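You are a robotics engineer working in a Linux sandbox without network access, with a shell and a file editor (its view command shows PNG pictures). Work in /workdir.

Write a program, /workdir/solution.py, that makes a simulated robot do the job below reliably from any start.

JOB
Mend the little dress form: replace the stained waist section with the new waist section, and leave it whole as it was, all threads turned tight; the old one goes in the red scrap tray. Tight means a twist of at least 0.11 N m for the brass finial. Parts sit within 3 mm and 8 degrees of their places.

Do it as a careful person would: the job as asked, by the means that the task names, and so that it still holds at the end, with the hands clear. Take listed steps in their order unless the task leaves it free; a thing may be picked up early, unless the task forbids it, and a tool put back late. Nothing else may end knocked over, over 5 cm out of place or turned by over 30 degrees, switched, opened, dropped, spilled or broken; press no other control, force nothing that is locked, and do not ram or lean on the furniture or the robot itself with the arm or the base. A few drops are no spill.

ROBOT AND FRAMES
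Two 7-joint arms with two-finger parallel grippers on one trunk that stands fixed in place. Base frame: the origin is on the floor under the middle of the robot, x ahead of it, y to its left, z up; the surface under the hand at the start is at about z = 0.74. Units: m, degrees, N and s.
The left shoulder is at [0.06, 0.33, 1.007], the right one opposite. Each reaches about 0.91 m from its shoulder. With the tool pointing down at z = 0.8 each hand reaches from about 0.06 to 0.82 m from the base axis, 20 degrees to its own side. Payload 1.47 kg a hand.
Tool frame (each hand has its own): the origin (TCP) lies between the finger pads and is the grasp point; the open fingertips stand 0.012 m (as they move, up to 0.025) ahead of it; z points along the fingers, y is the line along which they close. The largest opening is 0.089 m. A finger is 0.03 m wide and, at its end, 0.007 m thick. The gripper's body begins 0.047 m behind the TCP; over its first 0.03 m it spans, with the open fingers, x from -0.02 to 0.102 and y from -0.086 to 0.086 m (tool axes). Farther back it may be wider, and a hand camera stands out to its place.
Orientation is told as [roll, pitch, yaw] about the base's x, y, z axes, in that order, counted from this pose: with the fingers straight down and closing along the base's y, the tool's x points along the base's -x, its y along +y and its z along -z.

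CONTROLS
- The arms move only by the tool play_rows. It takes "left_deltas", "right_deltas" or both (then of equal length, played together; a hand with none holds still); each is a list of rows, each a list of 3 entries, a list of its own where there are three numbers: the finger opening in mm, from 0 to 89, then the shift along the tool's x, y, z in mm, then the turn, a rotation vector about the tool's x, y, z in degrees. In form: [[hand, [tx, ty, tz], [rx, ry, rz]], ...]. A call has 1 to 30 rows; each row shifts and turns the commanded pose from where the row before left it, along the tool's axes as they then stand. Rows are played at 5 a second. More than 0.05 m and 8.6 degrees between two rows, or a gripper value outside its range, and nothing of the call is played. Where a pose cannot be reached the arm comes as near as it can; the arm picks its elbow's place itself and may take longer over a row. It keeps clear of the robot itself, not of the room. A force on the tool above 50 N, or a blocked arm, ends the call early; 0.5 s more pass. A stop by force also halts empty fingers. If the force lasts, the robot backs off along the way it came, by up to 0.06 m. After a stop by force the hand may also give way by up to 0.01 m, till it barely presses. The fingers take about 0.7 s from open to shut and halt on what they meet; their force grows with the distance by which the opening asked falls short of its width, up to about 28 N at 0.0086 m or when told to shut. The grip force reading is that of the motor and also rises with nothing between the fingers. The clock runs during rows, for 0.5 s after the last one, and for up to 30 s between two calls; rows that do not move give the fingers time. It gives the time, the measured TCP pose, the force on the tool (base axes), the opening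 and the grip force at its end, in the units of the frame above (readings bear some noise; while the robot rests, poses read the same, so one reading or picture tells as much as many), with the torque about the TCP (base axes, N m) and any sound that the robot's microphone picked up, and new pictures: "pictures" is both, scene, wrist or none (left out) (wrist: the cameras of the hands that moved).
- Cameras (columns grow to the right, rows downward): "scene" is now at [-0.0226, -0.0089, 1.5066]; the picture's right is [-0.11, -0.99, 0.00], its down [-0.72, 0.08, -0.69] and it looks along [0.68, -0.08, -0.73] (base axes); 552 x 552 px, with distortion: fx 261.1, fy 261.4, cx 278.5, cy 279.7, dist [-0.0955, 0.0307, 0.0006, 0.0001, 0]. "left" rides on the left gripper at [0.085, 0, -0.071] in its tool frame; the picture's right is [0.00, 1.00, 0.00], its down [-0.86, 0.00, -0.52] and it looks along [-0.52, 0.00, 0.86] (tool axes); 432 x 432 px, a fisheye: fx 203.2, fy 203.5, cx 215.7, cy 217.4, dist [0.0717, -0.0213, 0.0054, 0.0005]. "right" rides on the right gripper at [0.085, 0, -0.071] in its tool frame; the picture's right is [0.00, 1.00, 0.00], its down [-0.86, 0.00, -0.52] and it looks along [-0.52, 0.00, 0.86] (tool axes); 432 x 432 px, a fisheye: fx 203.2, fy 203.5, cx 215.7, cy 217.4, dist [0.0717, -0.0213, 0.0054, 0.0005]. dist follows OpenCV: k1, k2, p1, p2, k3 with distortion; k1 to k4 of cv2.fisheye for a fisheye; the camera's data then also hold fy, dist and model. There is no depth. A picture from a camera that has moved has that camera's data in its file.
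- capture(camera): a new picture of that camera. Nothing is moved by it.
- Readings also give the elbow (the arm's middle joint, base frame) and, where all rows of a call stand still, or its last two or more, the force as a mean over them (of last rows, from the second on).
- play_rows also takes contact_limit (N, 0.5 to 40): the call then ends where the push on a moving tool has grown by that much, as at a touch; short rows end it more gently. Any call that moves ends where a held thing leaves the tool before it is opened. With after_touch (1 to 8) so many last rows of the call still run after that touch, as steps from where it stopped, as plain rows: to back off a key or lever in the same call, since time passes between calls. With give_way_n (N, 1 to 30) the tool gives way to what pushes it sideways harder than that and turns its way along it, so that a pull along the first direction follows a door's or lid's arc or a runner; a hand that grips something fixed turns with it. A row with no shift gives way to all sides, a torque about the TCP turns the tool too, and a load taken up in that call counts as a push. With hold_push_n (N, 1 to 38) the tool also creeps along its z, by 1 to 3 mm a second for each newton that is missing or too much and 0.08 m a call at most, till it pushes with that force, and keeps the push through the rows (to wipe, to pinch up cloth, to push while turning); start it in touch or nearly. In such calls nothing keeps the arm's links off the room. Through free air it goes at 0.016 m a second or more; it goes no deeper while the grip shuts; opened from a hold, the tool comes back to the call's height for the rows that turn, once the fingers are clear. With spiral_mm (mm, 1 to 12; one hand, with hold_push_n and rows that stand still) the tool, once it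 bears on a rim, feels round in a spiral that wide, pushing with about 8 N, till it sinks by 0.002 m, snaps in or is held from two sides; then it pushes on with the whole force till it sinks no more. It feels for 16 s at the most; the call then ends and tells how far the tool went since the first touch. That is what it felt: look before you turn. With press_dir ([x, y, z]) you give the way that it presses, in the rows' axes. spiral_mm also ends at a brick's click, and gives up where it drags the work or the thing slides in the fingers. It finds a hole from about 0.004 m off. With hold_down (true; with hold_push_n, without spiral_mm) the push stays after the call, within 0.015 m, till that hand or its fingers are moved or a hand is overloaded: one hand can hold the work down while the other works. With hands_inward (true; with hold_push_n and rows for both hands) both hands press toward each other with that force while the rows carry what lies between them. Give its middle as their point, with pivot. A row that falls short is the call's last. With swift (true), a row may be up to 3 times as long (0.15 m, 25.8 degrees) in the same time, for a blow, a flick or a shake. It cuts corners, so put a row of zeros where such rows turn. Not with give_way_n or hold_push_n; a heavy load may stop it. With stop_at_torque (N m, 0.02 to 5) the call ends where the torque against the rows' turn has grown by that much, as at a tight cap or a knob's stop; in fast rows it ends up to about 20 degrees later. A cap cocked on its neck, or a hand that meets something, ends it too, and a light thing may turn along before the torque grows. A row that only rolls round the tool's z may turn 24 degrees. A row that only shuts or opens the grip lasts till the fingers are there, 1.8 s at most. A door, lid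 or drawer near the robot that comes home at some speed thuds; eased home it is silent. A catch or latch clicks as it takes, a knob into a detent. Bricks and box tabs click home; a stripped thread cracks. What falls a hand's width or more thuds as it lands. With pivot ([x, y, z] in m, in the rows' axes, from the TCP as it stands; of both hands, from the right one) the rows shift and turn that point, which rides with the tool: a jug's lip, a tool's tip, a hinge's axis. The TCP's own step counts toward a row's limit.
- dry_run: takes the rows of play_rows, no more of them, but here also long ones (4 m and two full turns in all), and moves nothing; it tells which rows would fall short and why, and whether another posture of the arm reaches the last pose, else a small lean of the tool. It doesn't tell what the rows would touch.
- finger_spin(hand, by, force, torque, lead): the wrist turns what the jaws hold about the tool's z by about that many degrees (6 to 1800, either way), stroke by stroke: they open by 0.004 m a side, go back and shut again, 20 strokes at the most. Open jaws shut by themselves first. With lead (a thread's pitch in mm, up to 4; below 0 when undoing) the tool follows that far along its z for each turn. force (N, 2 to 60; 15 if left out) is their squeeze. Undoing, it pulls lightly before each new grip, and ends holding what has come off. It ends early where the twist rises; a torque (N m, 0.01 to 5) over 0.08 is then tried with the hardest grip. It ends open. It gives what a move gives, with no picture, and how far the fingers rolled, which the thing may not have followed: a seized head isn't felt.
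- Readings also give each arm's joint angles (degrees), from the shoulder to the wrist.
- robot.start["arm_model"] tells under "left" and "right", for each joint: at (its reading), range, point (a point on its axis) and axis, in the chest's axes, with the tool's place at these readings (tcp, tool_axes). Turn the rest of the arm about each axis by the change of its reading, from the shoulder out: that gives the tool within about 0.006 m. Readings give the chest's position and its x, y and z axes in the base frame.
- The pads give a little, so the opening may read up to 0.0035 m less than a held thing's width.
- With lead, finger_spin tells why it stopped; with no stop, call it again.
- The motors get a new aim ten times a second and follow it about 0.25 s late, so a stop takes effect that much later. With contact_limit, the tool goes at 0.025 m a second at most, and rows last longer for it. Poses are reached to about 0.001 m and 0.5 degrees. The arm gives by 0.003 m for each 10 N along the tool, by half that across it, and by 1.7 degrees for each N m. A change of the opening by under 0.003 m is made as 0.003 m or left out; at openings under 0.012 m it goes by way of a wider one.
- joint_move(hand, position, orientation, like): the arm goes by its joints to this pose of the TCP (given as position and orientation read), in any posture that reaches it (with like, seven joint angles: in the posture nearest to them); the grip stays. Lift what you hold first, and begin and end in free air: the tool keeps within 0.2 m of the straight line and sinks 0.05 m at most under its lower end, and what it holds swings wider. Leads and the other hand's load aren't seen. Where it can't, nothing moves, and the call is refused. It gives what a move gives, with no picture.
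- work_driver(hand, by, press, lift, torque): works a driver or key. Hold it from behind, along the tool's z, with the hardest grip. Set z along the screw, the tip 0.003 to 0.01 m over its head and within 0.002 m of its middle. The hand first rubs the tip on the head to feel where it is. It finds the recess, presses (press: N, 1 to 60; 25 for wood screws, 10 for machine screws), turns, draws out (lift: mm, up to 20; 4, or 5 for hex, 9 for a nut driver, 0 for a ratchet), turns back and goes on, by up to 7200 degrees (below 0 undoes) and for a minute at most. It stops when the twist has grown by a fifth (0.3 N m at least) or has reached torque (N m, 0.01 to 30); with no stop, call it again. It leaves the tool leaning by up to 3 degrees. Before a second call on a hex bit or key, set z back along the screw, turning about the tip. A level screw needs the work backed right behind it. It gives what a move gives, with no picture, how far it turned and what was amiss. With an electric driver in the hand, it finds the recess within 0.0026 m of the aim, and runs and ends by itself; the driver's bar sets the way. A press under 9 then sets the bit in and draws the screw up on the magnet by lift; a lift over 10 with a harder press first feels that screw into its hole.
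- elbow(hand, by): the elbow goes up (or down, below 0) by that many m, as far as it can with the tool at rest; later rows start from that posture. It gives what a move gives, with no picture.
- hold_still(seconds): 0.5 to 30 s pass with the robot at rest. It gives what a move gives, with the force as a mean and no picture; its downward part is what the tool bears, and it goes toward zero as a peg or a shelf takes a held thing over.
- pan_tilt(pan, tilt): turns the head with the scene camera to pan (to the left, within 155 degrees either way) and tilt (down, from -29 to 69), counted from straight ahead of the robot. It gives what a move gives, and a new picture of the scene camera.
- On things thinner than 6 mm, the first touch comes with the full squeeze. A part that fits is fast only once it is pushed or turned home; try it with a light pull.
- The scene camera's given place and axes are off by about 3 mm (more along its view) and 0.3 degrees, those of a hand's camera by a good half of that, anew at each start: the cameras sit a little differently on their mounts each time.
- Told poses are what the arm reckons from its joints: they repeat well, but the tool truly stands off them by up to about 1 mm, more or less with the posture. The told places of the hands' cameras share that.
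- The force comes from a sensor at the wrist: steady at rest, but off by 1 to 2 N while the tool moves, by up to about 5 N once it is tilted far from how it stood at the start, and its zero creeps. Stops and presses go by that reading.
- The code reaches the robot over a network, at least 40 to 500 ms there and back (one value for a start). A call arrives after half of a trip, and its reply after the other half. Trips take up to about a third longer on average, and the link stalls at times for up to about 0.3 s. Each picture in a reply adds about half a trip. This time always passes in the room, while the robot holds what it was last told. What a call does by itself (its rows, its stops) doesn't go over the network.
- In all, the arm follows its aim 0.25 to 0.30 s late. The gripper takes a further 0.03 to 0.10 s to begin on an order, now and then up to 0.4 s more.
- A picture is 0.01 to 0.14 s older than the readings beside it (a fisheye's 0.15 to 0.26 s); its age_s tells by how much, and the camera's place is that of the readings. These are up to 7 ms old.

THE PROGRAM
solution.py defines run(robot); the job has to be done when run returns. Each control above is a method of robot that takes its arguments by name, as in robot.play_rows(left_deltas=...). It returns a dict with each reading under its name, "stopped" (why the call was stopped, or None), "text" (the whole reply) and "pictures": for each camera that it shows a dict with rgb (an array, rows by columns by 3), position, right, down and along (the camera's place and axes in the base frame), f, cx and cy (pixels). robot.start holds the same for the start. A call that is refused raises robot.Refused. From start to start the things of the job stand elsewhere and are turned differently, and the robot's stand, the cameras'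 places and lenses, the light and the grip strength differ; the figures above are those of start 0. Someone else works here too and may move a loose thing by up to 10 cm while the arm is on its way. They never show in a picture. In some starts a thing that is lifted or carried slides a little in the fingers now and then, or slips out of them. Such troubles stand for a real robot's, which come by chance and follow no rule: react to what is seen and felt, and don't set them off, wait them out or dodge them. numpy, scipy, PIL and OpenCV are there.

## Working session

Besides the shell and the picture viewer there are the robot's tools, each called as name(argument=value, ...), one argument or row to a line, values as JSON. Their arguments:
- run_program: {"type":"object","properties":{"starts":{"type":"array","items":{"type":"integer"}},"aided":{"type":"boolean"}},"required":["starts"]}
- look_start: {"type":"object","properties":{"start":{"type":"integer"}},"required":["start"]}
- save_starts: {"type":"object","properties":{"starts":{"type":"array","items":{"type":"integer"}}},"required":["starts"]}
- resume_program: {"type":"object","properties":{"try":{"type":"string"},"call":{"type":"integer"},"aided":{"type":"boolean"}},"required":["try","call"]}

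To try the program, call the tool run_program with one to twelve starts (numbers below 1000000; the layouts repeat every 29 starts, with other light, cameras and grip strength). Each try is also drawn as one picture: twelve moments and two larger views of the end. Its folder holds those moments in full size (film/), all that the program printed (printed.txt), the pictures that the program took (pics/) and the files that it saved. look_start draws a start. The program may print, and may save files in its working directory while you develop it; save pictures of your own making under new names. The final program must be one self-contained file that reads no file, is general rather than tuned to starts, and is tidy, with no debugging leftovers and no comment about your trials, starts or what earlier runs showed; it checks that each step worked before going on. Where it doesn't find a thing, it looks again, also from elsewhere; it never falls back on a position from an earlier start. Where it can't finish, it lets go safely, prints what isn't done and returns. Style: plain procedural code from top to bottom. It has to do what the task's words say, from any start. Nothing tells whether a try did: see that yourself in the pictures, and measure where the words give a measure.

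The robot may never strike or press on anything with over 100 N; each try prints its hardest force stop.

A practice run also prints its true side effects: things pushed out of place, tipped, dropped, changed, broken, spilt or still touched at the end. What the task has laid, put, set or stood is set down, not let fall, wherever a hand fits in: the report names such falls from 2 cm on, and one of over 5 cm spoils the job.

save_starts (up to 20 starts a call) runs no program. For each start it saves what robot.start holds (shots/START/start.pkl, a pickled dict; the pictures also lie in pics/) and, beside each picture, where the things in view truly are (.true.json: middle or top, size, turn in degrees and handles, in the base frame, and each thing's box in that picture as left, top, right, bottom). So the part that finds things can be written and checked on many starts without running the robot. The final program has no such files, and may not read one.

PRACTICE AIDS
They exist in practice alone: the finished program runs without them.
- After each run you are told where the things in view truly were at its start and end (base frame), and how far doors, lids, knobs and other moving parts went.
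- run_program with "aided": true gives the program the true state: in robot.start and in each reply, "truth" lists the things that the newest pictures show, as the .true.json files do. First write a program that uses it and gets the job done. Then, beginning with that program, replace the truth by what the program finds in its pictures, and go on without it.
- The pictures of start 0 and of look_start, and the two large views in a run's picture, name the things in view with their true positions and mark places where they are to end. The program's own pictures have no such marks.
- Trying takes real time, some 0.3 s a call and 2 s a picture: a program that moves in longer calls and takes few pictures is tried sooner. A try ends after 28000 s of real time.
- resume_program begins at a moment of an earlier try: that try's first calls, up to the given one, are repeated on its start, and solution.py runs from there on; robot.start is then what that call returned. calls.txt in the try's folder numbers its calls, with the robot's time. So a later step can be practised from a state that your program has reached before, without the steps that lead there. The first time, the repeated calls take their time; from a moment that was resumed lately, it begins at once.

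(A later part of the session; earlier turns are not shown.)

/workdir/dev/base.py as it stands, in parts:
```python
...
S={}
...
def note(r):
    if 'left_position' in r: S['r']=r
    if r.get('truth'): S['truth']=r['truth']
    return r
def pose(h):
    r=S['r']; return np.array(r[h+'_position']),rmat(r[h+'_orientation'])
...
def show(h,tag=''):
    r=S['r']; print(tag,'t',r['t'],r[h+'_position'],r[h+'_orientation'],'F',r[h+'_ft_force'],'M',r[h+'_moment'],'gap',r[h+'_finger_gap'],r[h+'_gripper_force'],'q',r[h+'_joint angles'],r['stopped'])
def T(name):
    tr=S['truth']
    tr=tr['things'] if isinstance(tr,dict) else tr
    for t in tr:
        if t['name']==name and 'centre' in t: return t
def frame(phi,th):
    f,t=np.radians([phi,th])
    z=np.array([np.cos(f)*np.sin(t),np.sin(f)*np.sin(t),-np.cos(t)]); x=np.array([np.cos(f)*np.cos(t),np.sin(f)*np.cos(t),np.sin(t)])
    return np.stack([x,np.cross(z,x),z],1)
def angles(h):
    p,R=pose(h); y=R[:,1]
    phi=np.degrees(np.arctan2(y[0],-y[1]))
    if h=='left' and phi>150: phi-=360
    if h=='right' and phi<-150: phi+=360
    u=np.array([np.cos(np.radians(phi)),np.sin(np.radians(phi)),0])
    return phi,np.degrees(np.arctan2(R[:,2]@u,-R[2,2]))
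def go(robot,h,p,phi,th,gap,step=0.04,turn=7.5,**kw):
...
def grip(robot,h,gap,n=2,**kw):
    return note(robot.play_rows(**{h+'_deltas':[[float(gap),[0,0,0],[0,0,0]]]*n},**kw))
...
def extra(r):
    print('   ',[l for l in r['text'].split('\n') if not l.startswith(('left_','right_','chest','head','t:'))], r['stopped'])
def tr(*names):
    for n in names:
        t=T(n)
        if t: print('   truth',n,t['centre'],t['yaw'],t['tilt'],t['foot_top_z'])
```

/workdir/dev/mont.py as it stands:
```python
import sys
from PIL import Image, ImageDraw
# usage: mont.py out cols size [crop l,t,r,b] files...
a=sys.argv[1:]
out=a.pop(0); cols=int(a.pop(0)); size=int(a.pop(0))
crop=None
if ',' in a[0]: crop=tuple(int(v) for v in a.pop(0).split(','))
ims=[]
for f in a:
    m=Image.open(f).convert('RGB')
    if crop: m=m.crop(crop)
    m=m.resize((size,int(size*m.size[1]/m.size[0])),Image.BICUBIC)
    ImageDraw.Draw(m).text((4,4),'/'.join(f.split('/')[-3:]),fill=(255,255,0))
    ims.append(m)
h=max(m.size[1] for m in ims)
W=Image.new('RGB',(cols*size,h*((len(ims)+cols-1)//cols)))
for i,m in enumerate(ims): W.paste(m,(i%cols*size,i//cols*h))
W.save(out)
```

run_program(
  starts=[0],
  aided=true,
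)

```text
start 0: the program ran to its end; ended at 183 s after 13 calls; force stops 0; side effects: none; picture: runs/006_start0/film.png
truly, at the start (base frame, m): dress form foot middle [0.585, 0.008, 0.86], turned -95.0 degrees; seat section middle [0.588, 0.008, 0.806], turned -95.0 degrees; hip section middle [0.588, 0.008, 0.828], turned -95.0 degrees; new waist section middle [0.553, 0.171, 0.755], turned -96.0 degrees; rib section middle [0.583, 0.008, 0.872], turned -95.0 degrees; bust section middle [0.581, 0.008, 0.894], turned -95.0 degrees; chest section middle [0.582, 0.008, 0.916], turned -95.0 degrees; shoulder section middle [0.586, 0.008, 0.938], turned -95.0 degrees; neck block middle [0.586, 0.008, 0.959], turned -95.0 degrees; brass finial middle [0.585, 0.008, 0.986], turned -95.0 degrees; stained waist section middle [0.586, 0.008, 0.85], turned -95.0 degrees; red scrap tray top [0.483, -0.154, 0.744], turned -91.0 degrees; red scrap tray middle [0.483, -0.154, 0.752], turned -91.0 degrees; green spares tray middle [0.553, 0.171, 0.746], turned -96.0 degrees
truly, at the end (base frame, m): dress form foot middle [0.585, 0.008, 0.86], turned -95.0 degrees; seat section middle [0.588, 0.008, 0.806], turned -95.0 degrees; hip section middle [0.588, 0.008, 0.828], turned -95.0 degrees; new waist section middle [0.553, 0.171, 0.755], turned -96.0 degrees; rib section middle [0.583, 0.008, 0.872], turned -95.0 degrees; bust section middle [0.581, 0.008, 0.894], turned -95.0 degrees; chest section middle [0.582, 0.008, 0.916], turned -95.0 degrees; shoulder section middle [0.586, 0.008, 0.938], turned -95.0 degrees; neck block middle [0.585, 0.008, 0.959], turned -94.0 degrees; brass finial middle [0.585, 0.008, 0.991], turned -90.0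 degrees; stained waist section middle [0.586, 0.008, 0.85], turned -95.0 degrees; red scrap tray top [0.483, -0.154, 0.744], turned -91.0 degrees; green spares tray middle [0.553, 0.171, 0.746], turned -96.0 degrees; red scrap tray middle [0.483, -0.154, 0.752], turned -91.0 degrees; pressing cloth middle [0.519, 0.441, 0.756], its own corners [[0.473, 0.546, 0.741], [0.46, 0.4, 0.74], [0.577, 0.387, 0.741], [0.589, 0.536, 0.741]], 30% lying open; leaflet middle [0.93, -0.23, 0.873], turned -90.0 degrees
0.959] -94.0 0 [0.949, 0.969]
 t 74.3 [0.5854, 0.0079, 0.9969] [-0.5, 0.4, -90.3] F [0.5, 0.1, 0.1] M [0.0, 0.08, 0.01] gap 0.0416 0.0 q [29.0, 31.8, 5.3, 68.5, -2.2, 80.0, -55.9] None
    ['fingers rolled: -360.0', 'strokes: 4'] None
{'stopped': None, 't': 74.3, 'chest position': [0.0001, -0.0, 1.0071], 'chest axes': [[1.0, 0.0, 0.0], [0.0, 1.0, 0.0], [0.0, 0.0, 1.0]], 'head pan, tilt': [-6.4, 46.7], 'fingers rolled': -360.0, 'strokes': 4}
   truth brass finial [0.585, 0.008, 0.988] -93.0 0 [0.971, 1.005]
   truth dress form foot [0.585, 0.008, 0.86] -95.0 0 [0.74, 0.981]
   truth neck block [0.585, 0.008, 0.959] -94.0 0 [0.949, 0.969]
 t 110.4 [0.5855, 0.0076, 0.998] [-0.9, 0.4, -90.3] F [0.4, 0.0, -0.1] M [0.0, 0.06, 0.0] gap 0.0416 0.0 q [24.9, 32.6, 11.5, 67.5, -5.4, 81.0, -54.2] None
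    ['fingers rolled: -360.0', 'strokes: 4'] None
{'stopped': None, 't': 110.4, 'chest position': [0.0001, -0.0, 1.0071], 'chest axes': [[1.0, 0.0, 0.0], [0.0, 1.0, 0.0], [0.0, 0.0, 1.0]], 'head pan, tilt': [-6.4, 46.7], 'fingers rolled': -360.0, 'strokes': 4}
   truth brass finial [0.585, 0.008, 0.989] -92.0 0 [0.972, 1.006]
   truth dress form foot [0.585, 0.008, 0.86] -95.0 0 [0.74, 0.981]
   truth neck block [0.585, 0.008, 0.959] -94.0 0 [0.949, 0.969]
 t 146.8 [0.5857, 0.0079, 0.9989] [-1.3, 0.0, -90.0] F [0.3, -0.2, 0.0] M [0.04, 0.06, 0.0] gap 0.0416 0.1 q [23.1, 33.6, 14.7, 66.1, -7.3, 82.3, -53.5] None
    ['fingers rolled: -360.0', 'strokes: 4'] None
{'stopped': None, 't': 146.8, 'chest position': [0.0001, -0.0, 1.0071], 'chest axes': [[1.0, 0.0, 0.0], [0.0, 1.0, 0.0], [0.0, 0.0, 1.0]], 'head pan, tilt': [-6.4, 46.7], 'fingers rolled': -360.0, 'strokes': 4}
   truth brass finial [0.585, 0.008, 0.99] -91.0 0 [0.973, 1.007]
   truth dress form foot [0.585, 0.008, 0.86] -95.0 0 [0.74, 0.981]
   truth neck block [0.585, 0.008, 0.959] -94.0 0 [0.949, 0.969]
 t 183.0 [0.5857, 0.0081, 1.0005] [-1.5, -0.2, -89.6] F [0.2, -0.2, 0.0] M [0.04, 0.03, 0.0] gap 0.0416 0.1 q [22.3, 34.1, 16.2, 65.2, -8.3, 83.2, -53.3] None
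    ['fingers rolled: -360.0', 'strokes: 4'] None
{'stopped': None, 't': 183.0, 'chest position': [0.0001, -0.0, 1.0071], 'chest axes': [[1.0, 0.0, 0.0], [0.0, 1.0, 0.0], [0.0, 0.0, 1.0]], 'head pan, tilt': [-6.4, 46.7], 'fingers rolled': -360.0, 'strokes': 4}
   truth brass finial [0.585, 0.008, 0.991] -90.0 0 [0.974, 1.008]
   truth dress form foot [0.585, 0.008, 0.86] -95.0 0 [0.74, 0.981]
   truth neck block [0.585, 0.008, 0.959] -94.0 0 [0.949, 0.969]
```

```bash
cd /workdir; d=$(ls -d runs/* | tail -1); cat $d/printed.txt; cat $d/calls.txt
```

```text
 t 2.6 [0.3505, 0.3489, 1.0997] [0.0, 0.0, 0.1] F [0.2, -0.2, -0.1] M [0.03, 0.02, 0.0] gap 0.0889 0.2 q [53.8, -48.4, -34.0, 125.2, -24.9, 97.1, -153.5] None
 t 5.7 [0.5847, 0.0085, 1.0603] [-0.1, -0.1, -90.0] F [0.0, -0.3, 0.4] M [0.05, 0.01, 0.01] gap 0.0499 0.1 q [46.9, 36.6, -26.5, 53.3, 15.4, 93.2, -64.1] None
 t 7.0 [0.5849, 0.0079, 0.9948] [0.0, 0.1, -89.9] F [-0.2, -0.4, -0.4] M [0.06, -0.03, 0.0] gap 0.0499 0.1 q [51.9, 34.0, -29.3, 69.3, 16.2, 80.5, -65.8] None
 t 40.3 [0.5856, 0.0077, 0.996] [-0.2, 0.3, -90.5] F [0.3, 0.0, 0.2] M [0.01, 0.04, -0.01] gap 0.0416 0.0 q [37.1, 31.6, -6.8, 69.1, 4.0, 79.5, -58.9] None
    ['fingers rolled: -360.0', 'strokes: 4'] None
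{'stopped': None, 't': 40.3, 'chest position': [0.0001, -0.0, 1.0071], 'chest axes': [[1.0, 0.0, 0.0], [0.0, 1.0, 0.0], [0.0, 0.0, 1.0]], 'head pan, tilt': [-6.4, 46.7], 'fingers rolled': -360.0, 'strokes': 4}
   truth brass finial [0.585, 0.008, 0.987] -95.0 0 [0.97, 1.004]
   truth dress form foot [0.585, 0.008, 0.86] -95.0 0 [0.74, 0.981]
   truth neck block [0.585, 0.008, 0.959] -94.0 0 [0.949, 0.969]
 t 74.3 [0.5854, 0.0079, 0.9969] [-0.5, 0.4, -90.3] F [0.5, 0.1, 0.1] M [0.0, 0.08, 0.01] gap 0.0416 0.0 q [29.0, 31.8, 5.3, 68.5, -2.2, 80.0, -55.9] None
    ['fingers rolled: -360.0', 'strokes: 4'] None
{'stopped': None, 't': 74.3, 'chest position': [0.0001, -0.0, 1.0071], 'chest axes': [[1.0, 0.0, 0.0], [0.0, 1.0, 0.0], [0.0, 0.0, 1.0]], 'head pan, tilt': [-6.4, 46.7], 'fingers rolled': -360.0, 'strokes': 4}
   truth brass finial [0.585, 0.008, 0.988] -93.0 0 [0.971, 1.005]
   truth dress form foot [0.585, 0.008, 0.86] -95.0 0 [0.74, 0.981]
   truth neck block [0.585, 0.008, 0.959] -94.0 0 [0.949, 0.969]
 t 110.4 [0.5855, 0.0076, 0.998] [-0.9, 0.4, -90.3] F [0.4, 0.0, -0.1] M [0.0, 0.06, 0.0] gap 0.0416 0.0 q [24.9, 32.6, 11.5, 67.5, -5.4, 81.0, -54.2] None
    ['fingers rolled: -360.0', 'strokes: 4'] None
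{'stopped': None, 't': 110.4, 'chest position': [0.0001, -0.0, 1.0071], 'chest axes': [[1.0, 0.0, 0.0], [0.0, 1.0, 0.0], [0.0, 0.0, 1.0]], 'head pan, tilt': [-6.4, 46.7], 'fingers rolled': -360.0, 'strokes': 4}
   truth brass finial [0.585, 0.008, 0.989] -92.0 0 [0.972, 1.006]
   truth dress form foot [0.585, 0.008, 0.86] -95.0 0 [0.74, 0.981]
   truth neck block [0.585, 0.008, 0.959] -94.0 0 [0.949, 0.969]
 t 146.8 [0.5857, 0.0079, 0.9989] [-1.3, 0.0, -90.0] F [0.3, -0.2, 0.0] M [0.04, 0.06, 0.0] gap 0.0416 0.1 q [23.1, 33.6, 14.7, 66.1, -7.3, 82.3, -53.5] None
    ['fingers rolled: -360.0', 'strokes: 4'] None
{'stopped': None, 't': 146.8, 'chest position': [0.0001, -0.0, 1.0071], 'chest axes': [[1.0, 0.0, 0.0], [0.0, 1.0, 0.0], [0.0, 0.0, 1.0]], 'head pan, tilt': [-6.4, 46.7], 'fingers rolled': -360.0, 'strokes': 4}
   truth brass finial [0.585, 0.008, 0.99] -91.0 0 [0.973, 1.007]
   truth dress form foot [0.585, 0.008, 0.86] -95.0 0 [0.74, 0.981]
   truth neck block [0.585, 0.008, 0.959] -94.0 0 [0.949, 0.969]
 t 183.0 [0.5857, 0.0081, 1.0005] [-1.5, -0.2, -89.6] F [0.2, -0.2, 0.0] M [0.04, 0.03, 0.0] gap 0.0416 0.1 q [22.3, 34.1, 16.2, 65.2, -8.3, 83.2, -53.3] None
    ['fingers rolled: -360.0', 'strokes: 4'] None
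{'stopped': None, 't': 183.0, 'chest position': [0.0001, -0.0, 1.0071], 'chest axes': [[1.0, 0.0, 0.0], [0.0, 1.0, 0.0], [0.0, 0.0, 1.0]], 'head pan, tilt': [-6.4, 46.7], 'fingers rolled': -360.0, 'strokes': 4}
   truth brass finial [0.585, 0.008, 0.991] -90.0 0 [0.974, 1.008]
   truth dress form foot [0.585, 0.008, 0.86] -95.0 0 [0.74, 0.981]
   truth neck block [0.585, 0.008, 0.959] -94.0 0 [0.949, 0.969]
1 2.6 s play_rows
2 5.7 s play_rows
3 7.0 s play_rows
4 40.3 s finger_spin
5 40.5 s capture
6 74.3 s finger_spin
7 74.5 s capture
8 110.4 s finger_spin
9 110.6 s capture
10 146.8 s finger_spin
11 147.0 s capture
12 183.0 s finger_spin
13 183.2 s capture
```

```bash
cd /workdir; cat > dev/e2.py <<'EOF'
def run(robot):
    note(robot.start)
    h='right'
    for i in range(8):
        r=note(robot.finger_spin(hand=h,by=-360,lead=-1.0)); show(h); extra(r)
        note(robot.capture(camera=h)); tr('brass finial','dress form foot','neck block')
        if r[h+'_gripper_force']>3: break
EOF
cat dev/base.py dev/e2.py > solution.py
```

```text
(no output)
```

resume_program(
  try="runs/006_start0",
  call=12,
  aided=true,
)

```text
start 0: the program ran to its end; ended at 347 s after 8 calls; force stops 0; side effects: form finial is still touched; picture: runs/007_start0/film.png
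truly, at the start (base frame, m): dress form foot middle [0.585, 0.008, 0.86], turned -95.0 degrees; seat section middle [0.588, 0.008, 0.806], turned -95.0 degrees; hip section middle [0.588, 0.008, 0.828], turned -95.0 degrees; new waist section middle [0.553, 0.171, 0.755], turned -96.0 degrees; rib section middle [0.583, 0.008, 0.872], turned -95.0 degrees; bust section middle [0.581, 0.008, 0.894], turned -95.0 degrees; chest section middle [0.582, 0.008, 0.916], turned -95.0 degrees; shoulder section middle [0.586, 0.008, 0.938], turned -95.0 degrees; neck block middle [0.586, 0.008, 0.959], turned -95.0 degrees; brass finial middle [0.585, 0.008, 0.986], turned -95.0 degrees; stained waist section middle [0.586, 0.008, 0.85], turned -95.0 degrees; red scrap tray top [0.483, -0.154, 0.744], turned -91.0 degrees; red scrap tray middle [0.483, -0.154, 0.752], turned -91.0 degrees; green spares tray middle [0.553, 0.171, 0.746], turned -96.0 degrees
truly, at the end (base frame, m): dress form foot middle [0.585, 0.01, 0.86], turned -145.0 degrees; seat section middle [0.587, 0.008, 0.806], turned -148.0 degrees; hip section middle [0.586, 0.008, 0.828], turned -148.0 degrees; new waist section middle [0.553, 0.171, 0.755], turned -96.0 degrees; rib section middle [0.584, 0.013, 0.872], turned -148.0 degrees; bust section middle [0.583, 0.014, 0.894], turned -148.0 degrees; chest section middle [0.583, 0.013, 0.916], turned -148.0 degrees; shoulder section middle [0.585, 0.01, 0.938], turned -148.0 degrees; neck block middle [0.585, 0.01, 0.959], turned -148.0 degrees; brass finial middle [0.586, 0.011, 0.997], turned 126.0 degrees; stained waist section middle [0.585, 0.01, 0.85], turned -148.0 degrees; red scrap tray top [0.483, -0.154, 0.744], turned -91.0 degrees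; green spares tray middle [0.553, 0.171, 0.746], turned -96.0 degrees; red scrap tray middle [0.483, -0.154, 0.752], turned -91.0 degrees; pressing cloth middle [0.519, 0.441, 0.756], its own corners [[0.473, 0.546, 0.741], [0.46, 0.4, 0.74], [0.577, 0.387, 0.741], [0.589, 0.536, 0.741]], 30% lying open
 t 219.5 [0.5855, 0.0081, 1.0023] [-2.0, -0.3, -89.6] F [0.4, 0.0, 0.0] M [0.01, 0.07, -0.01] gap 0.0416 0.1 q [22.0, 34.8, 16.9, 63.8, -8.7, 84.4, -53.2] None
    ['fingers rolled: -360.0', 'strokes: 4'] None
   truth brass finial [0.585, 0.008, 0.992] -89.0 0 [0.975, 1.009]
   truth dress form foot [0.585, 0.008, 0.86] -94.0 0 [0.74, 0.981]
   truth neck block [0.585, 0.008, 0.959] -94.0 0 [0.949, 0.969]
 t 265.0 [0.5838, 0.0083, 1.0022] [-0.6, -1.6, -149.6] F [0.4, -0.1, -0.2] M [0.03, 0.06, -0.01] gap 0.0416 0.0 q [27.5, 33.4, 8.1, 65.1, -3.8, 83.3, 4.4] it turns too hard, or the strokes slip, at about 0.36 N m
    ['fingers rolled: -140.0', 'strokes: 6', 'stopped: it turns too hard, or the strokes slip, at about 0.36 N m'] it turns too hard, or the strokes slip, at about 0.36 N m
   truth brass finial [0.584, 0.008, 0.992] 27.0 0 [0.975, 1.009]
   truth dress form foot [0.584, 0.008, 0.86] 23.0 0 [0.74, 0.981]
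   truth neck block [0.584, 0.008, 0.959] 22.0 0 [0.949, 0.969]
 t 337.0 [0.5869, 0.0102, 1.0038] [0.6, -1.8, 163.8] F [0.4, 0.1, 0.0] M [0.0, 0.06, 0.0] gap 0.0416 0.1 q [31.4, 34.3, 1.8, 63.0, -0.1, 84.3, 49.1] None
    ['fingers rolled: -314.0', 'strokes: 8'] None
   truth brass finial [0.585, 0.01, 0.992] -94.0 0 [0.975, 1.009]
   truth dress form foot [0.585, 0.01, 0.86] -145.0 0 [0.74, 0.981]
   truth neck block [0.585, 0.01, 0.959] -148.0 0 [0.949, 0.969]
 t 346.9 [0.5858, 0.0099, 1.009] [0.7, 1.8, 23.8] F [0.5, 0.4, -0.6] M [-0.05, 0.07, 0.0] gap 0.0273 27.9 q [11.0, 38.7, 37.1, 61.6, -21.0, 87.5, -160.7] it has come off its thread and is still held
    ['fingers rolled: -220.0', 'strokes: 2', 'stopped: it has come off its thread and is still held'] it has come off its thread and is still held
   truth brass finial [0.586, 0.011, 0.997] 126.0 3 [0.979, 1.015]
   truth dress form foot [0.585, 0.01, 0.86] -145.0 0 [0.74, 0.981]
   truth neck block [0.585, 0.01, 0.959] -148.0 0 [0.949, 0.969]
```

```bash
cd /workdir; d=$(ls -d runs/* | tail -1); cat $d/printed.txt; cat $d/calls.txt; ls $d/pics
```

```text
 t 219.5 [0.5855, 0.0081, 1.0023] [-2.0, -0.3, -89.6] F [0.4, 0.0, 0.0] M [0.01, 0.07, -0.01] gap 0.0416 0.1 q [22.0, 34.8, 16.9, 63.8, -8.7, 84.4, -53.2] None
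    ['fingers rolled: -360.0', 'strokes: 4'] None
   truth brass finial [0.585, 0.008, 0.992] -89.0 0 [0.975, 1.009]
   truth dress form foot [0.585, 0.008, 0.86] -94.0 0 [0.74, 0.981]
   truth neck block [0.585, 0.008, 0.959] -94.0 0 [0.949, 0.969]
 t 265.0 [0.5838, 0.0083, 1.0022] [-0.6, -1.6, -149.6] F [0.4, -0.1, -0.2] M [0.03, 0.06, -0.01] gap 0.0416 0.0 q [27.5, 33.4, 8.1, 65.1, -3.8, 83.3, 4.4] it turns too hard, or the strokes slip, at about 0.36 N m
    ['fingers rolled: -140.0', 'strokes: 6', 'stopped: it turns too hard, or the strokes slip, at about 0.36 N m'] it turns too hard, or the strokes slip, at about 0.36 N m
   truth brass finial [0.584, 0.008, 0.992] 27.0 0 [0.975, 1.009]
   truth dress form foot [0.584, 0.008, 0.86] 23.0 0 [0.74, 0.981]
   truth neck block [0.584, 0.008, 0.959] 22.0 0 [0.949, 0.969]
 t 337.0 [0.5869, 0.0102, 1.0038] [0.6, -1.8, 163.8] F [0.4, 0.1, 0.0] M [0.0, 0.06, 0.0] gap 0.0416 0.1 q [31.4, 34.3, 1.8, 63.0, -0.1, 84.3, 49.1] None
    ['fingers rolled: -314.0', 'strokes: 8'] None
   truth brass finial [0.585, 0.01, 0.992] -94.0 0 [0.975, 1.009]
   truth dress form foot [0.585, 0.01, 0.86] -145.0 0 [0.74, 0.981]
   truth neck block [0.585, 0.01, 0.959] -148.0 0 [0.949, 0.969]
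 t 346.9 [0.5858, 0.0099, 1.009] [0.7, 1.8, 23.8] F [0.5, 0.4, -0.6] M [-0.05, 0.07, 0.0] gap 0.0273 27.9 q [11.0, 38.7, 37.1, 61.6, -21.0, 87.5, -160.7] it has come off its thread and is still held
    ['fingers rolled: -220.0', 'strokes: 2', 'stopped: it has come off its thread and is still held'] it has come off its thread and is still held
   truth brass finial [0.586, 0.011, 0.997] 126.0 3 [0.979, 1.015]
   truth dress form foot [0.585, 0.01, 0.86] -145.0 0 [0.74, 0.981]
   truth neck block [0.585, 0.01, 0.959] -148.0 0 [0.949, 0.969]
1 2.6 s play_rows
2 5.7 s play_rows
3 7.0 s play_rows
4 40.3 s finger_spin
5 40.5 s capture
6 74.3 s finger_spin
7 74.5 s capture
8 110.4 s finger_spin
9 110.6 s capture
10 146.8 s finger_spin
11 147.0 s capture
12 183.0 s finger_spin
13 219.5 s finger_spin
14 219.8 s capture
15 265.0 s finger_spin
16 265.2 s capture
17 337.0 s finger_spin
18 337.2 s capture
19 346.9 s finger_spin
20 347.1 s capture
022_right.json
022_right.png
025_right.json
025_right.png
028_right.json
028_right.png
030_right.json
030_right.png
```

```bash
cd /workdir; ls -la --time-style=full-iso runs/006_start0 runs/006_start0/pics runs/007_start0 runs/007_start0/pics | grep -v json; python3 dev/mont.py /tmp/a.png 3 600 136,190,296,350 runs/006_start0/pics/003_right.png $(ls runs/006_start0/pics/*_right.png | tail -1) runs/007_start0/pics/*_right.png
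```

```text
runs/006_start0:
total 996
drwxr-xr-x 4 agent agent   4096 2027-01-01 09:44:59.652456019 +0000 .
drwxr-xr-x 7 agent agent   4096 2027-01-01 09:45:31.524457364 +0000 ..
-rw-r--r-- 1 agent agent    254 1970-01-01 00:00:00.000000000 +0000 calls.txt
drwxr-xr-x 2 agent agent   4096 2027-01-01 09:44:59.616456018 +0000 film
-rw-r--r-- 1 agent agent 989974 1970-01-01 00:00:00.000000000 +0000 film.png
drwxr-xr-x 2 agent agent   4096 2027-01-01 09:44:46.284715080 +0000 pics
-rw-r--r-- 1 agent agent   3562 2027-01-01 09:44:46.332455458 +0000 printed.txt
-rw-r--r-- 1 agent agent   3775 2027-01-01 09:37:05.066345131 +0000 solution.py

runs/006_start0/pics:
total 2804
drwxr-xr-x 2 agent agent   4096 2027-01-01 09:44:46.284715080 +0000 .
drwxr-xr-x 4 agent agent   4096 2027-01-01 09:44:59.652456019 +0000 ..
-rw-r--r-- 1 agent agent 247811 1970-01-01 00:00:00.000000000 +0000 000_left.png
-rw-r--r-- 1 agent agent 294549 1970-01-01 00:00:00.000000000 +0000 000_right.png
-rw-r--r-- 1 agent agent 486006 1970-01-01 00:00:00.000000000 +0000 000_scene.png
-rw-r--r-- 1 agent agent 296070 1970-01-01 00:00:00.000000000 +0000 004_right.png
-rw-r--r-- 1 agent agent 295670 1970-01-01 00:00:00.000000000 +0000 007_right.png
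-rw-r--r-- 1 agent agent 295845 1970-01-01 00:00:00.000000000 +0000 010_right.png
-rw-r--r-- 1 agent agent 295559 1970-01-01 00:00:00.000000000 +0000 013_right.png
-rw-r--r-- 1 agent agent 295513 1970-01-01 00:00:00.000000000 +0000 016_right.png
-rw-r--r-- 1 agent agent 295342 1970-01-01 00:00:00.000000000 +0000 019_right.png

runs/007_start0:
total 1136
drwxr-xr-x 4 agent agent    4096 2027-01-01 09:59:34.856492934 +0000 .
drwxr-xr-x 7 agent agent    4096 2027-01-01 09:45:31.524457364 +0000 ..
-rw-r--r-- 1 agent agent     403 1970-01-01 00:00:00.000000000 +0000 calls.txt
drwxr-xr-x 2 agent agent    4096 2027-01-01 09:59:34.836492933 +0000 film
-rw-r--r-- 1 agent agent 1133493 1970-01-01 00:00:00.000000000 +0000 film.png
drwxr-xr-x 2 agent agent    4096 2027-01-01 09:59:11.011544460 +0000 pics
-rw-r--r-- 1 agent agent    1942 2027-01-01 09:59:11.036491929 +0000 printed.txt
-rw-r--r-- 1 agent agent    3443 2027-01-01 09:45:31.531502043 +0000 solution.py

runs/007_start0/pics:
total 1208
drwxr-xr-x 2 agent agent   4096 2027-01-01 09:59:11.011544460 +0000 .
drwxr-xr-x 4 agent agent   4096 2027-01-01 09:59:34.856492934 +0000 ..
-rw-r--r-- 1 agent agent 295138 1970-01-01 00:00:00.000000000 +0000 022_right.png
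-rw-r--r-- 1 agent agent 299655 1970-01-01 00:00:00.000000000 +0000 025_right.png
-rw-r--r-- 1 agent agent 295289 1970-01-01 00:00:00.000000000 +0000 028_right.png
-rw-r--r-- 1 agent agent 308861 1970-01-01 00:00:00.000000000 +0000 030_right.pngTraceback (most recent call last):
  File "/workdir/dev/mont.py", line 10, in <module>
    m=Image.open(f).convert('RGB')
      ~~~~~~~~~~^^^
    fp = builtins.open(filename, "rb")
FileNotFoundError: [Errno 2] No such file or directory: 'runs/006_start0/pics/003_right.png'
```

View /tmp/a.png

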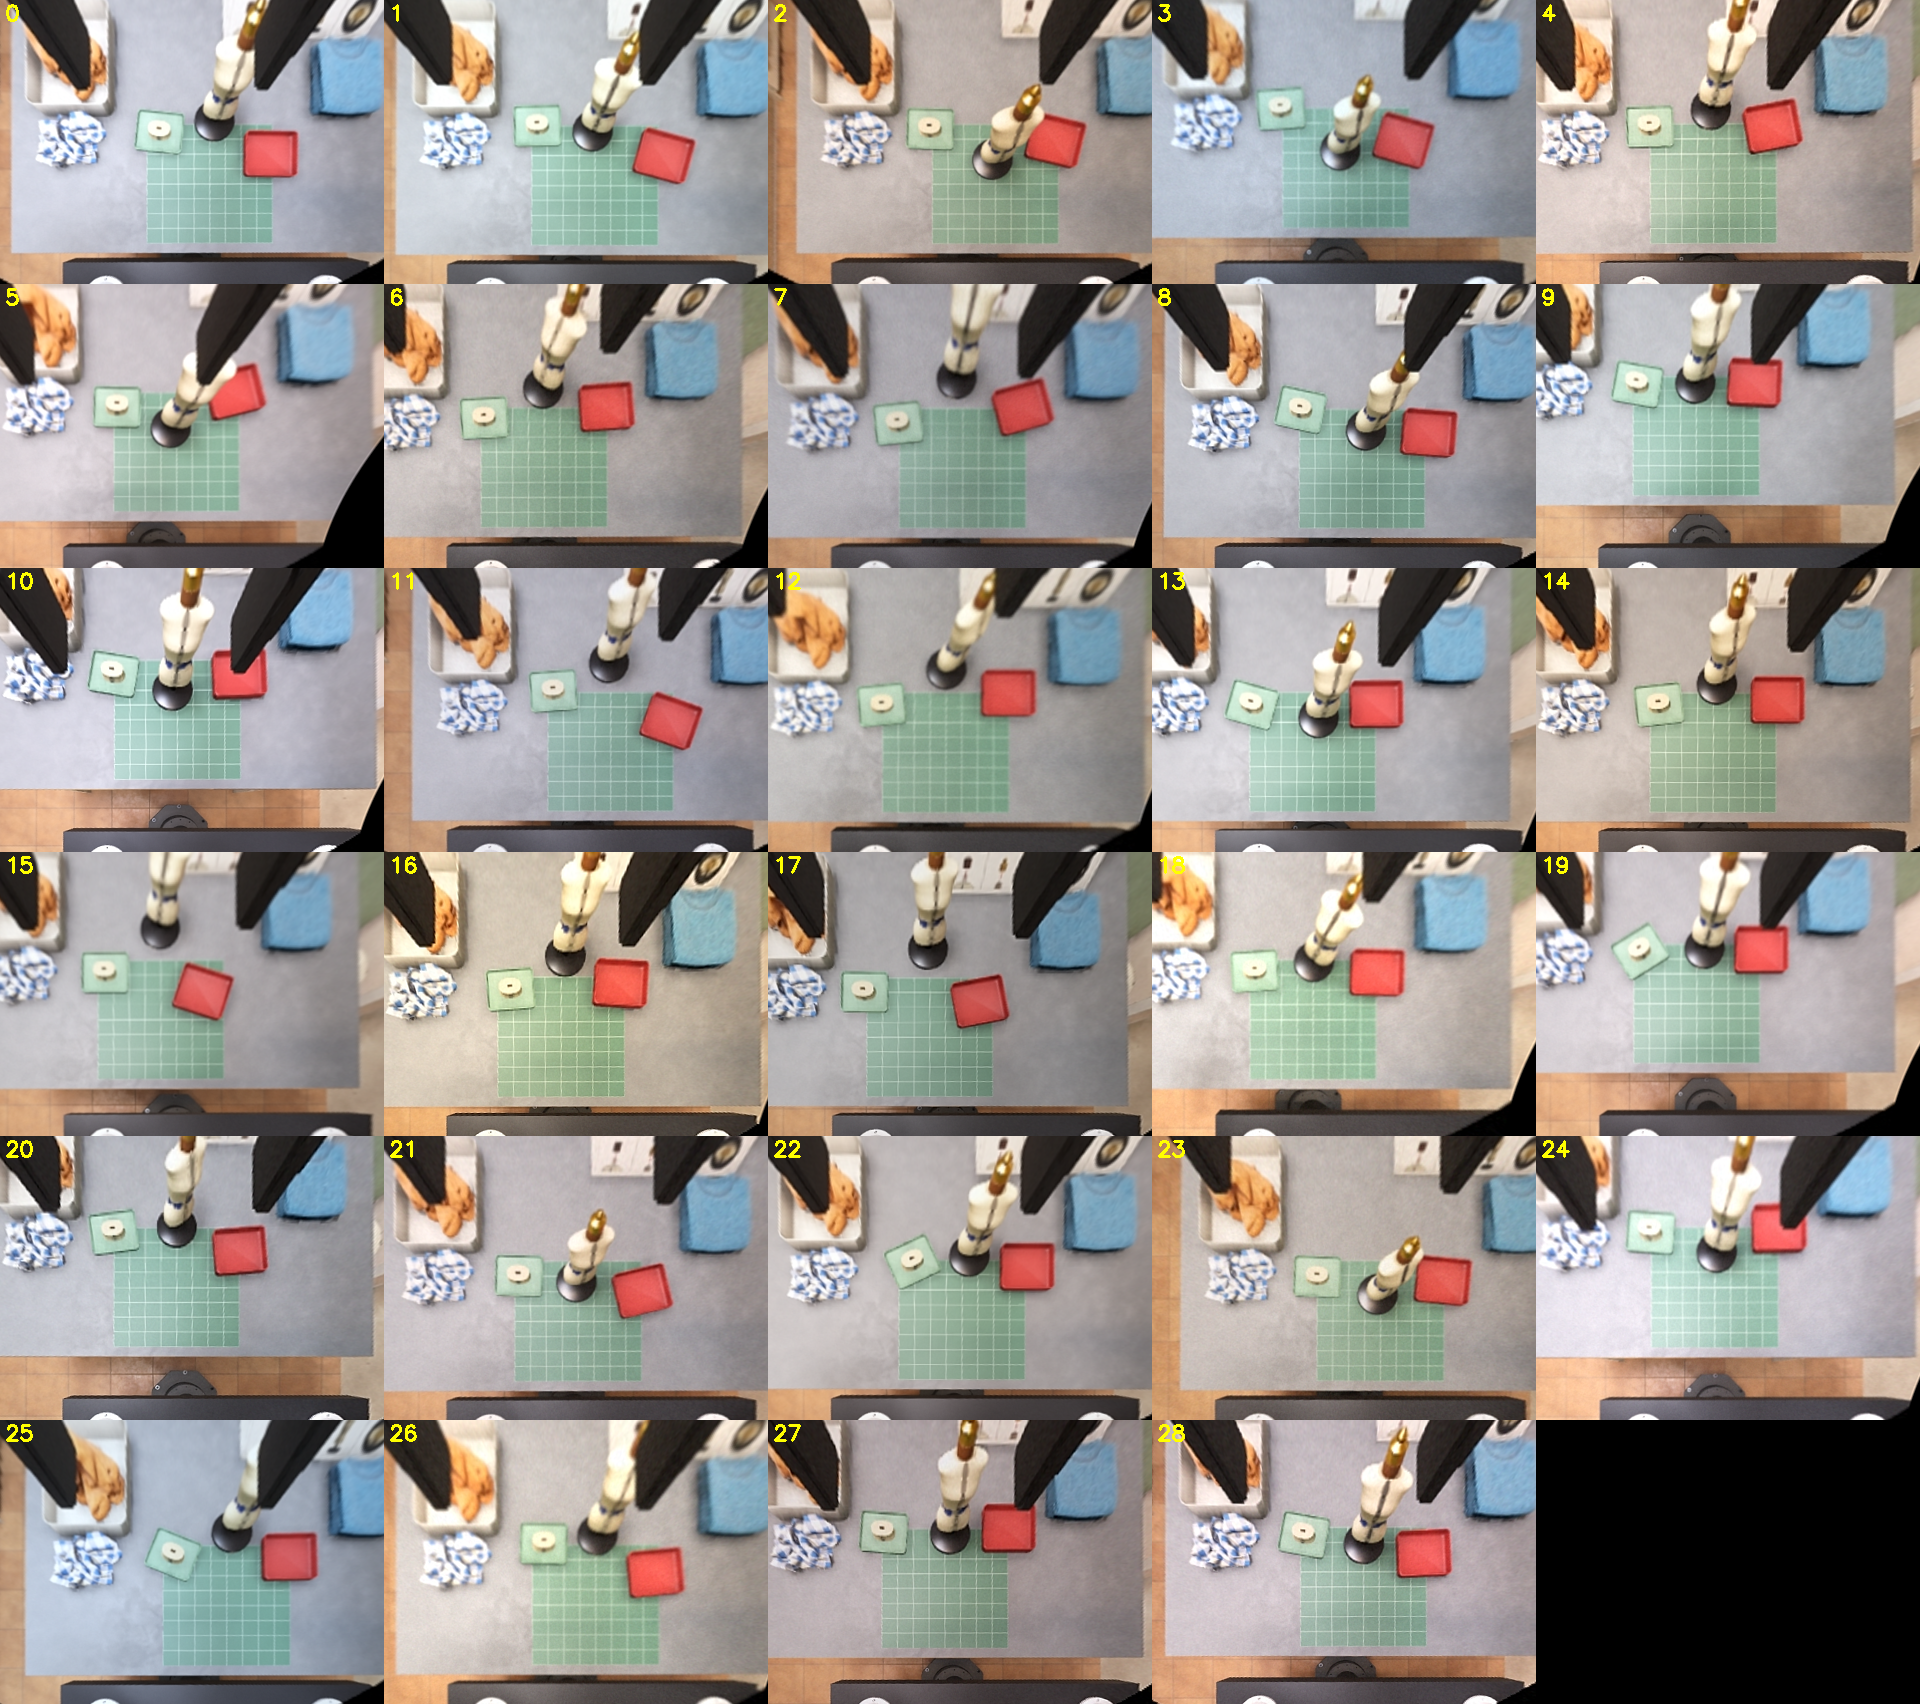

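```bash
cd /workdir; python3 dev/mont.py /tmp/a.png 3 480 136,190,296,350 runs/006_start0/pics/004_right.png runs/006_start0/pics/019_right.png runs/007_start0/pics/*_right.png
```

```text
(no output)
```

View /tmp/a.png

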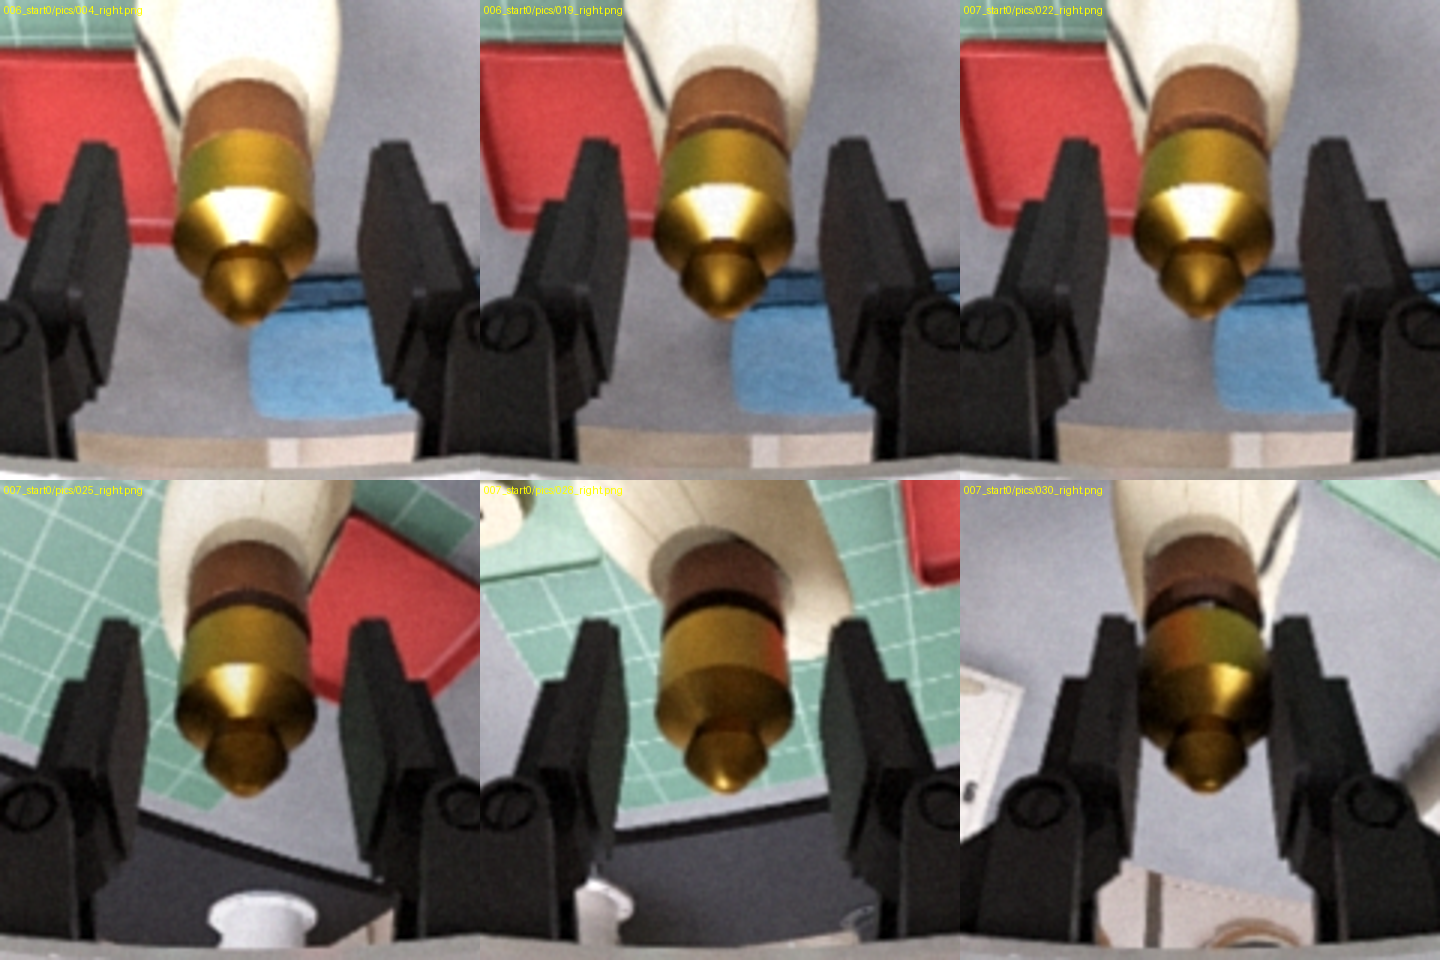

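```bash
cd /workdir; cat > dev/e3.py <<'EOF'
import time
def roll(robot,h,deg,gap,dz=0.0,rate=24,**kw):
    n=int(np.ceil(abs(deg)/rate))
    return note(robot.play_rows(**{h+'_deltas':[[float(gap),[0,0,dz/n],[0,0,deg/n]]]*n},**kw))
def q7room(h,sign):
    q=S['r'][h+'_joint angles'][6]
    s=sign if h=='right' else -sign
    return 165-q if s>0 else 165+q
def run(robot):
    t0=time.time()
    note(robot.start)
    f=T('brass finial'); fx,fy,_=f['centre']; yaw=T('dress form foot')['yaw']
    h='right' if fy<0.02 else 'left'; o='left' if h=='right' else 'right'; sg=1 if h=='left' else -1
    go(robot,o,[0.33,-0.36*sg,1.1],-90*-sg,0,89); show(o)
    go(robot,h,[fx,fy,1.04],-90*sg,0,50); show(h)
    z=0.996; tot=0
    go(robot,h,[fx,fy,z],-90*sg,0,45); show(h)
    for i in range(12):
        roll(robot,h,q7room(h,1),38); show(h,'back')
        ph,_=angles(h)
        p,R=pose(h); 
        R1=frame(ph,0)
        note(robot.play_rows(**{h+'_deltas':[[38.,(R.T@(np.array([fx,fy,z+tot/360e3])-p)*1000).tolist(),Rot.from_matrix(R.T@R1).as_rotvec(degrees=True).tolist()],[10.,[0,0,0],[0,0,0]]]})); show(h,'shut')
        a=q7room(h,-1); q0=S['r'][h+'_joint angles'][6]
        r=roll(robot,h,-a,10,dz=-a/360,stop_at_torque=0.2); show(h,'turn'); extra(r)
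        tot+=abs(S['r'][h+'_joint angles'][6]-q0); print('tot',tot,'wall',time.time()-t0)
        if tot>1700:
            r=note(robot.play_rows(**{h+'_deltas':[[10.,[0,0,-1.5],[0,0,0]]]+[[10.,[0,0,0],[0,0,0]]]*2},pictures='wrist')); show(h,'pull'); tr('brass finial','dress form foot')
            if r[h+'_ft_force'][2]>-1.8: break
            note(robot.play_rows(**{h+'_deltas':[[10.,[0,0,1.5],[0,0,0]]]}))
        grip(robot,h,38,1)
    p,_=pose(h); ph,_=angles(h)
    go(robot,h,[fx,fy,1.03],ph,0,10,pictures='wrist'); show(h); tr('brass finial','dress form foot')
    go(robot,h,[fx-0.1,fy+0.1*sg,1.03],-150*sg,0,10,turn=8.4,pictures='wrist'); show(h)
    P=[0.28,0.22*sg]
    go(robot,h,P+[0.79],-150*sg,0,10); show(h)
    go(robot,h,P+[0.76],-150*sg,0,10,contact_limit=3); show(h)
    grip(robot,h,60,1); go(robot,h,P+[0.85],-150*sg,0,60,pictures='wrist'); tr('brass finial')
    go(robot,h,[0.42,0.1*sg,1.04],-150*sg,0,60)
    go(robot,h,[fx,fy,1.03],-150*sg,0,60,pictures='wrist')
    go(robot,h,[fx,fy,0.9765],-150*sg,0,45,pictures='wrist'); show(h)
    grip(robot,h,10,1); show(h,'neck')
    go(robot,h,[fx,fy,1.03],-150*sg,0,10,step=0.01,pictures='wrist'); show(h); tr('neck block','dress form foot')
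    go(robot,h,[fx-0.1,fy+0.1*sg,1.03],-150*sg,0,10); 
    P=[0.36,0.24*sg]
    go(robot,h,P+[0.79],-150*sg,0,10); show(h)
    go(robot,h,P+[0.76],-150*sg,0,10,contact_limit=3); show(h)
    grip(robot,h,60,1); go(robot,h,P+[0.85],-150*sg,0,60,pictures='wrist'); tr('neck block')
    go(robot,h,[0.33,0.36*sg,1.1],-90*sg,0,89)
    print('wall',time.time()-t0)
    h=o; sg=-sg; phi=yaw if h=='left' else yaw+180; TH=70
    u=np.array([np.cos(np.radians(phi)),np.sin(np.radians(phi)),0])
    slots=[[0.40,-0.04*sg+0.02],[0.29,-0.04*sg+0.02],[0.39,0.07*sg+0.02],[0.28,0.07*sg+0.02]]
    go(robot,h,np.array([fx,fy,1.04])-0.12*u,phi,TH,89,pictures='wrist'); show(h)
    for name,P in zip(['shoulder section','chest section','bust section','rib section'],slots):
        t=T(name); c=np.array(t['centre']); c[2]=t['foot_top_z'][0]+0.0236; c-=0.008*u
        go(robot,h,[c[0]-0.04*u[0],c[1]-0.04*u[1],1.0],phi,TH,89,pictures='wrist')
        go(robot,h,c,phi,TH,80,pictures='wrist'); show(h,'at')
        grip(robot,h,20,1); show(h,name)
        go(robot,h,[c[0],c[1],1.02],phi,TH,20,step=0.015,pictures='both'); show(h); tr(name,'dress form foot')
        go(robot,h,P+[0.98],-60*sg,TH,20); show(h)
        go(robot,h,P+[0.785],-60*sg,TH,20); show(h)
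        go(robot,h,P+[0.757],-60*sg,TH,20,contact_limit=3); show(h,'down')
        grip(robot,h,80,1); go(robot,h,P+[0.82],-60*sg,TH,80,pictures='both'); tr(name)
        go(robot,h,P+[1.0],-60*sg,TH,80)
        go(robot,h,np.array([fx,fy,1.02])-0.1*u,phi,TH,89); show(h)
        print('wall',time.time()-t0)
    go(robot,h,np.array([fx,fy,1.0])-0.04*u,phi,TH,89,pictures='both')
EOF
cat dev/base.py dev/e3.py > solution.py
```

```text
(no output)
```

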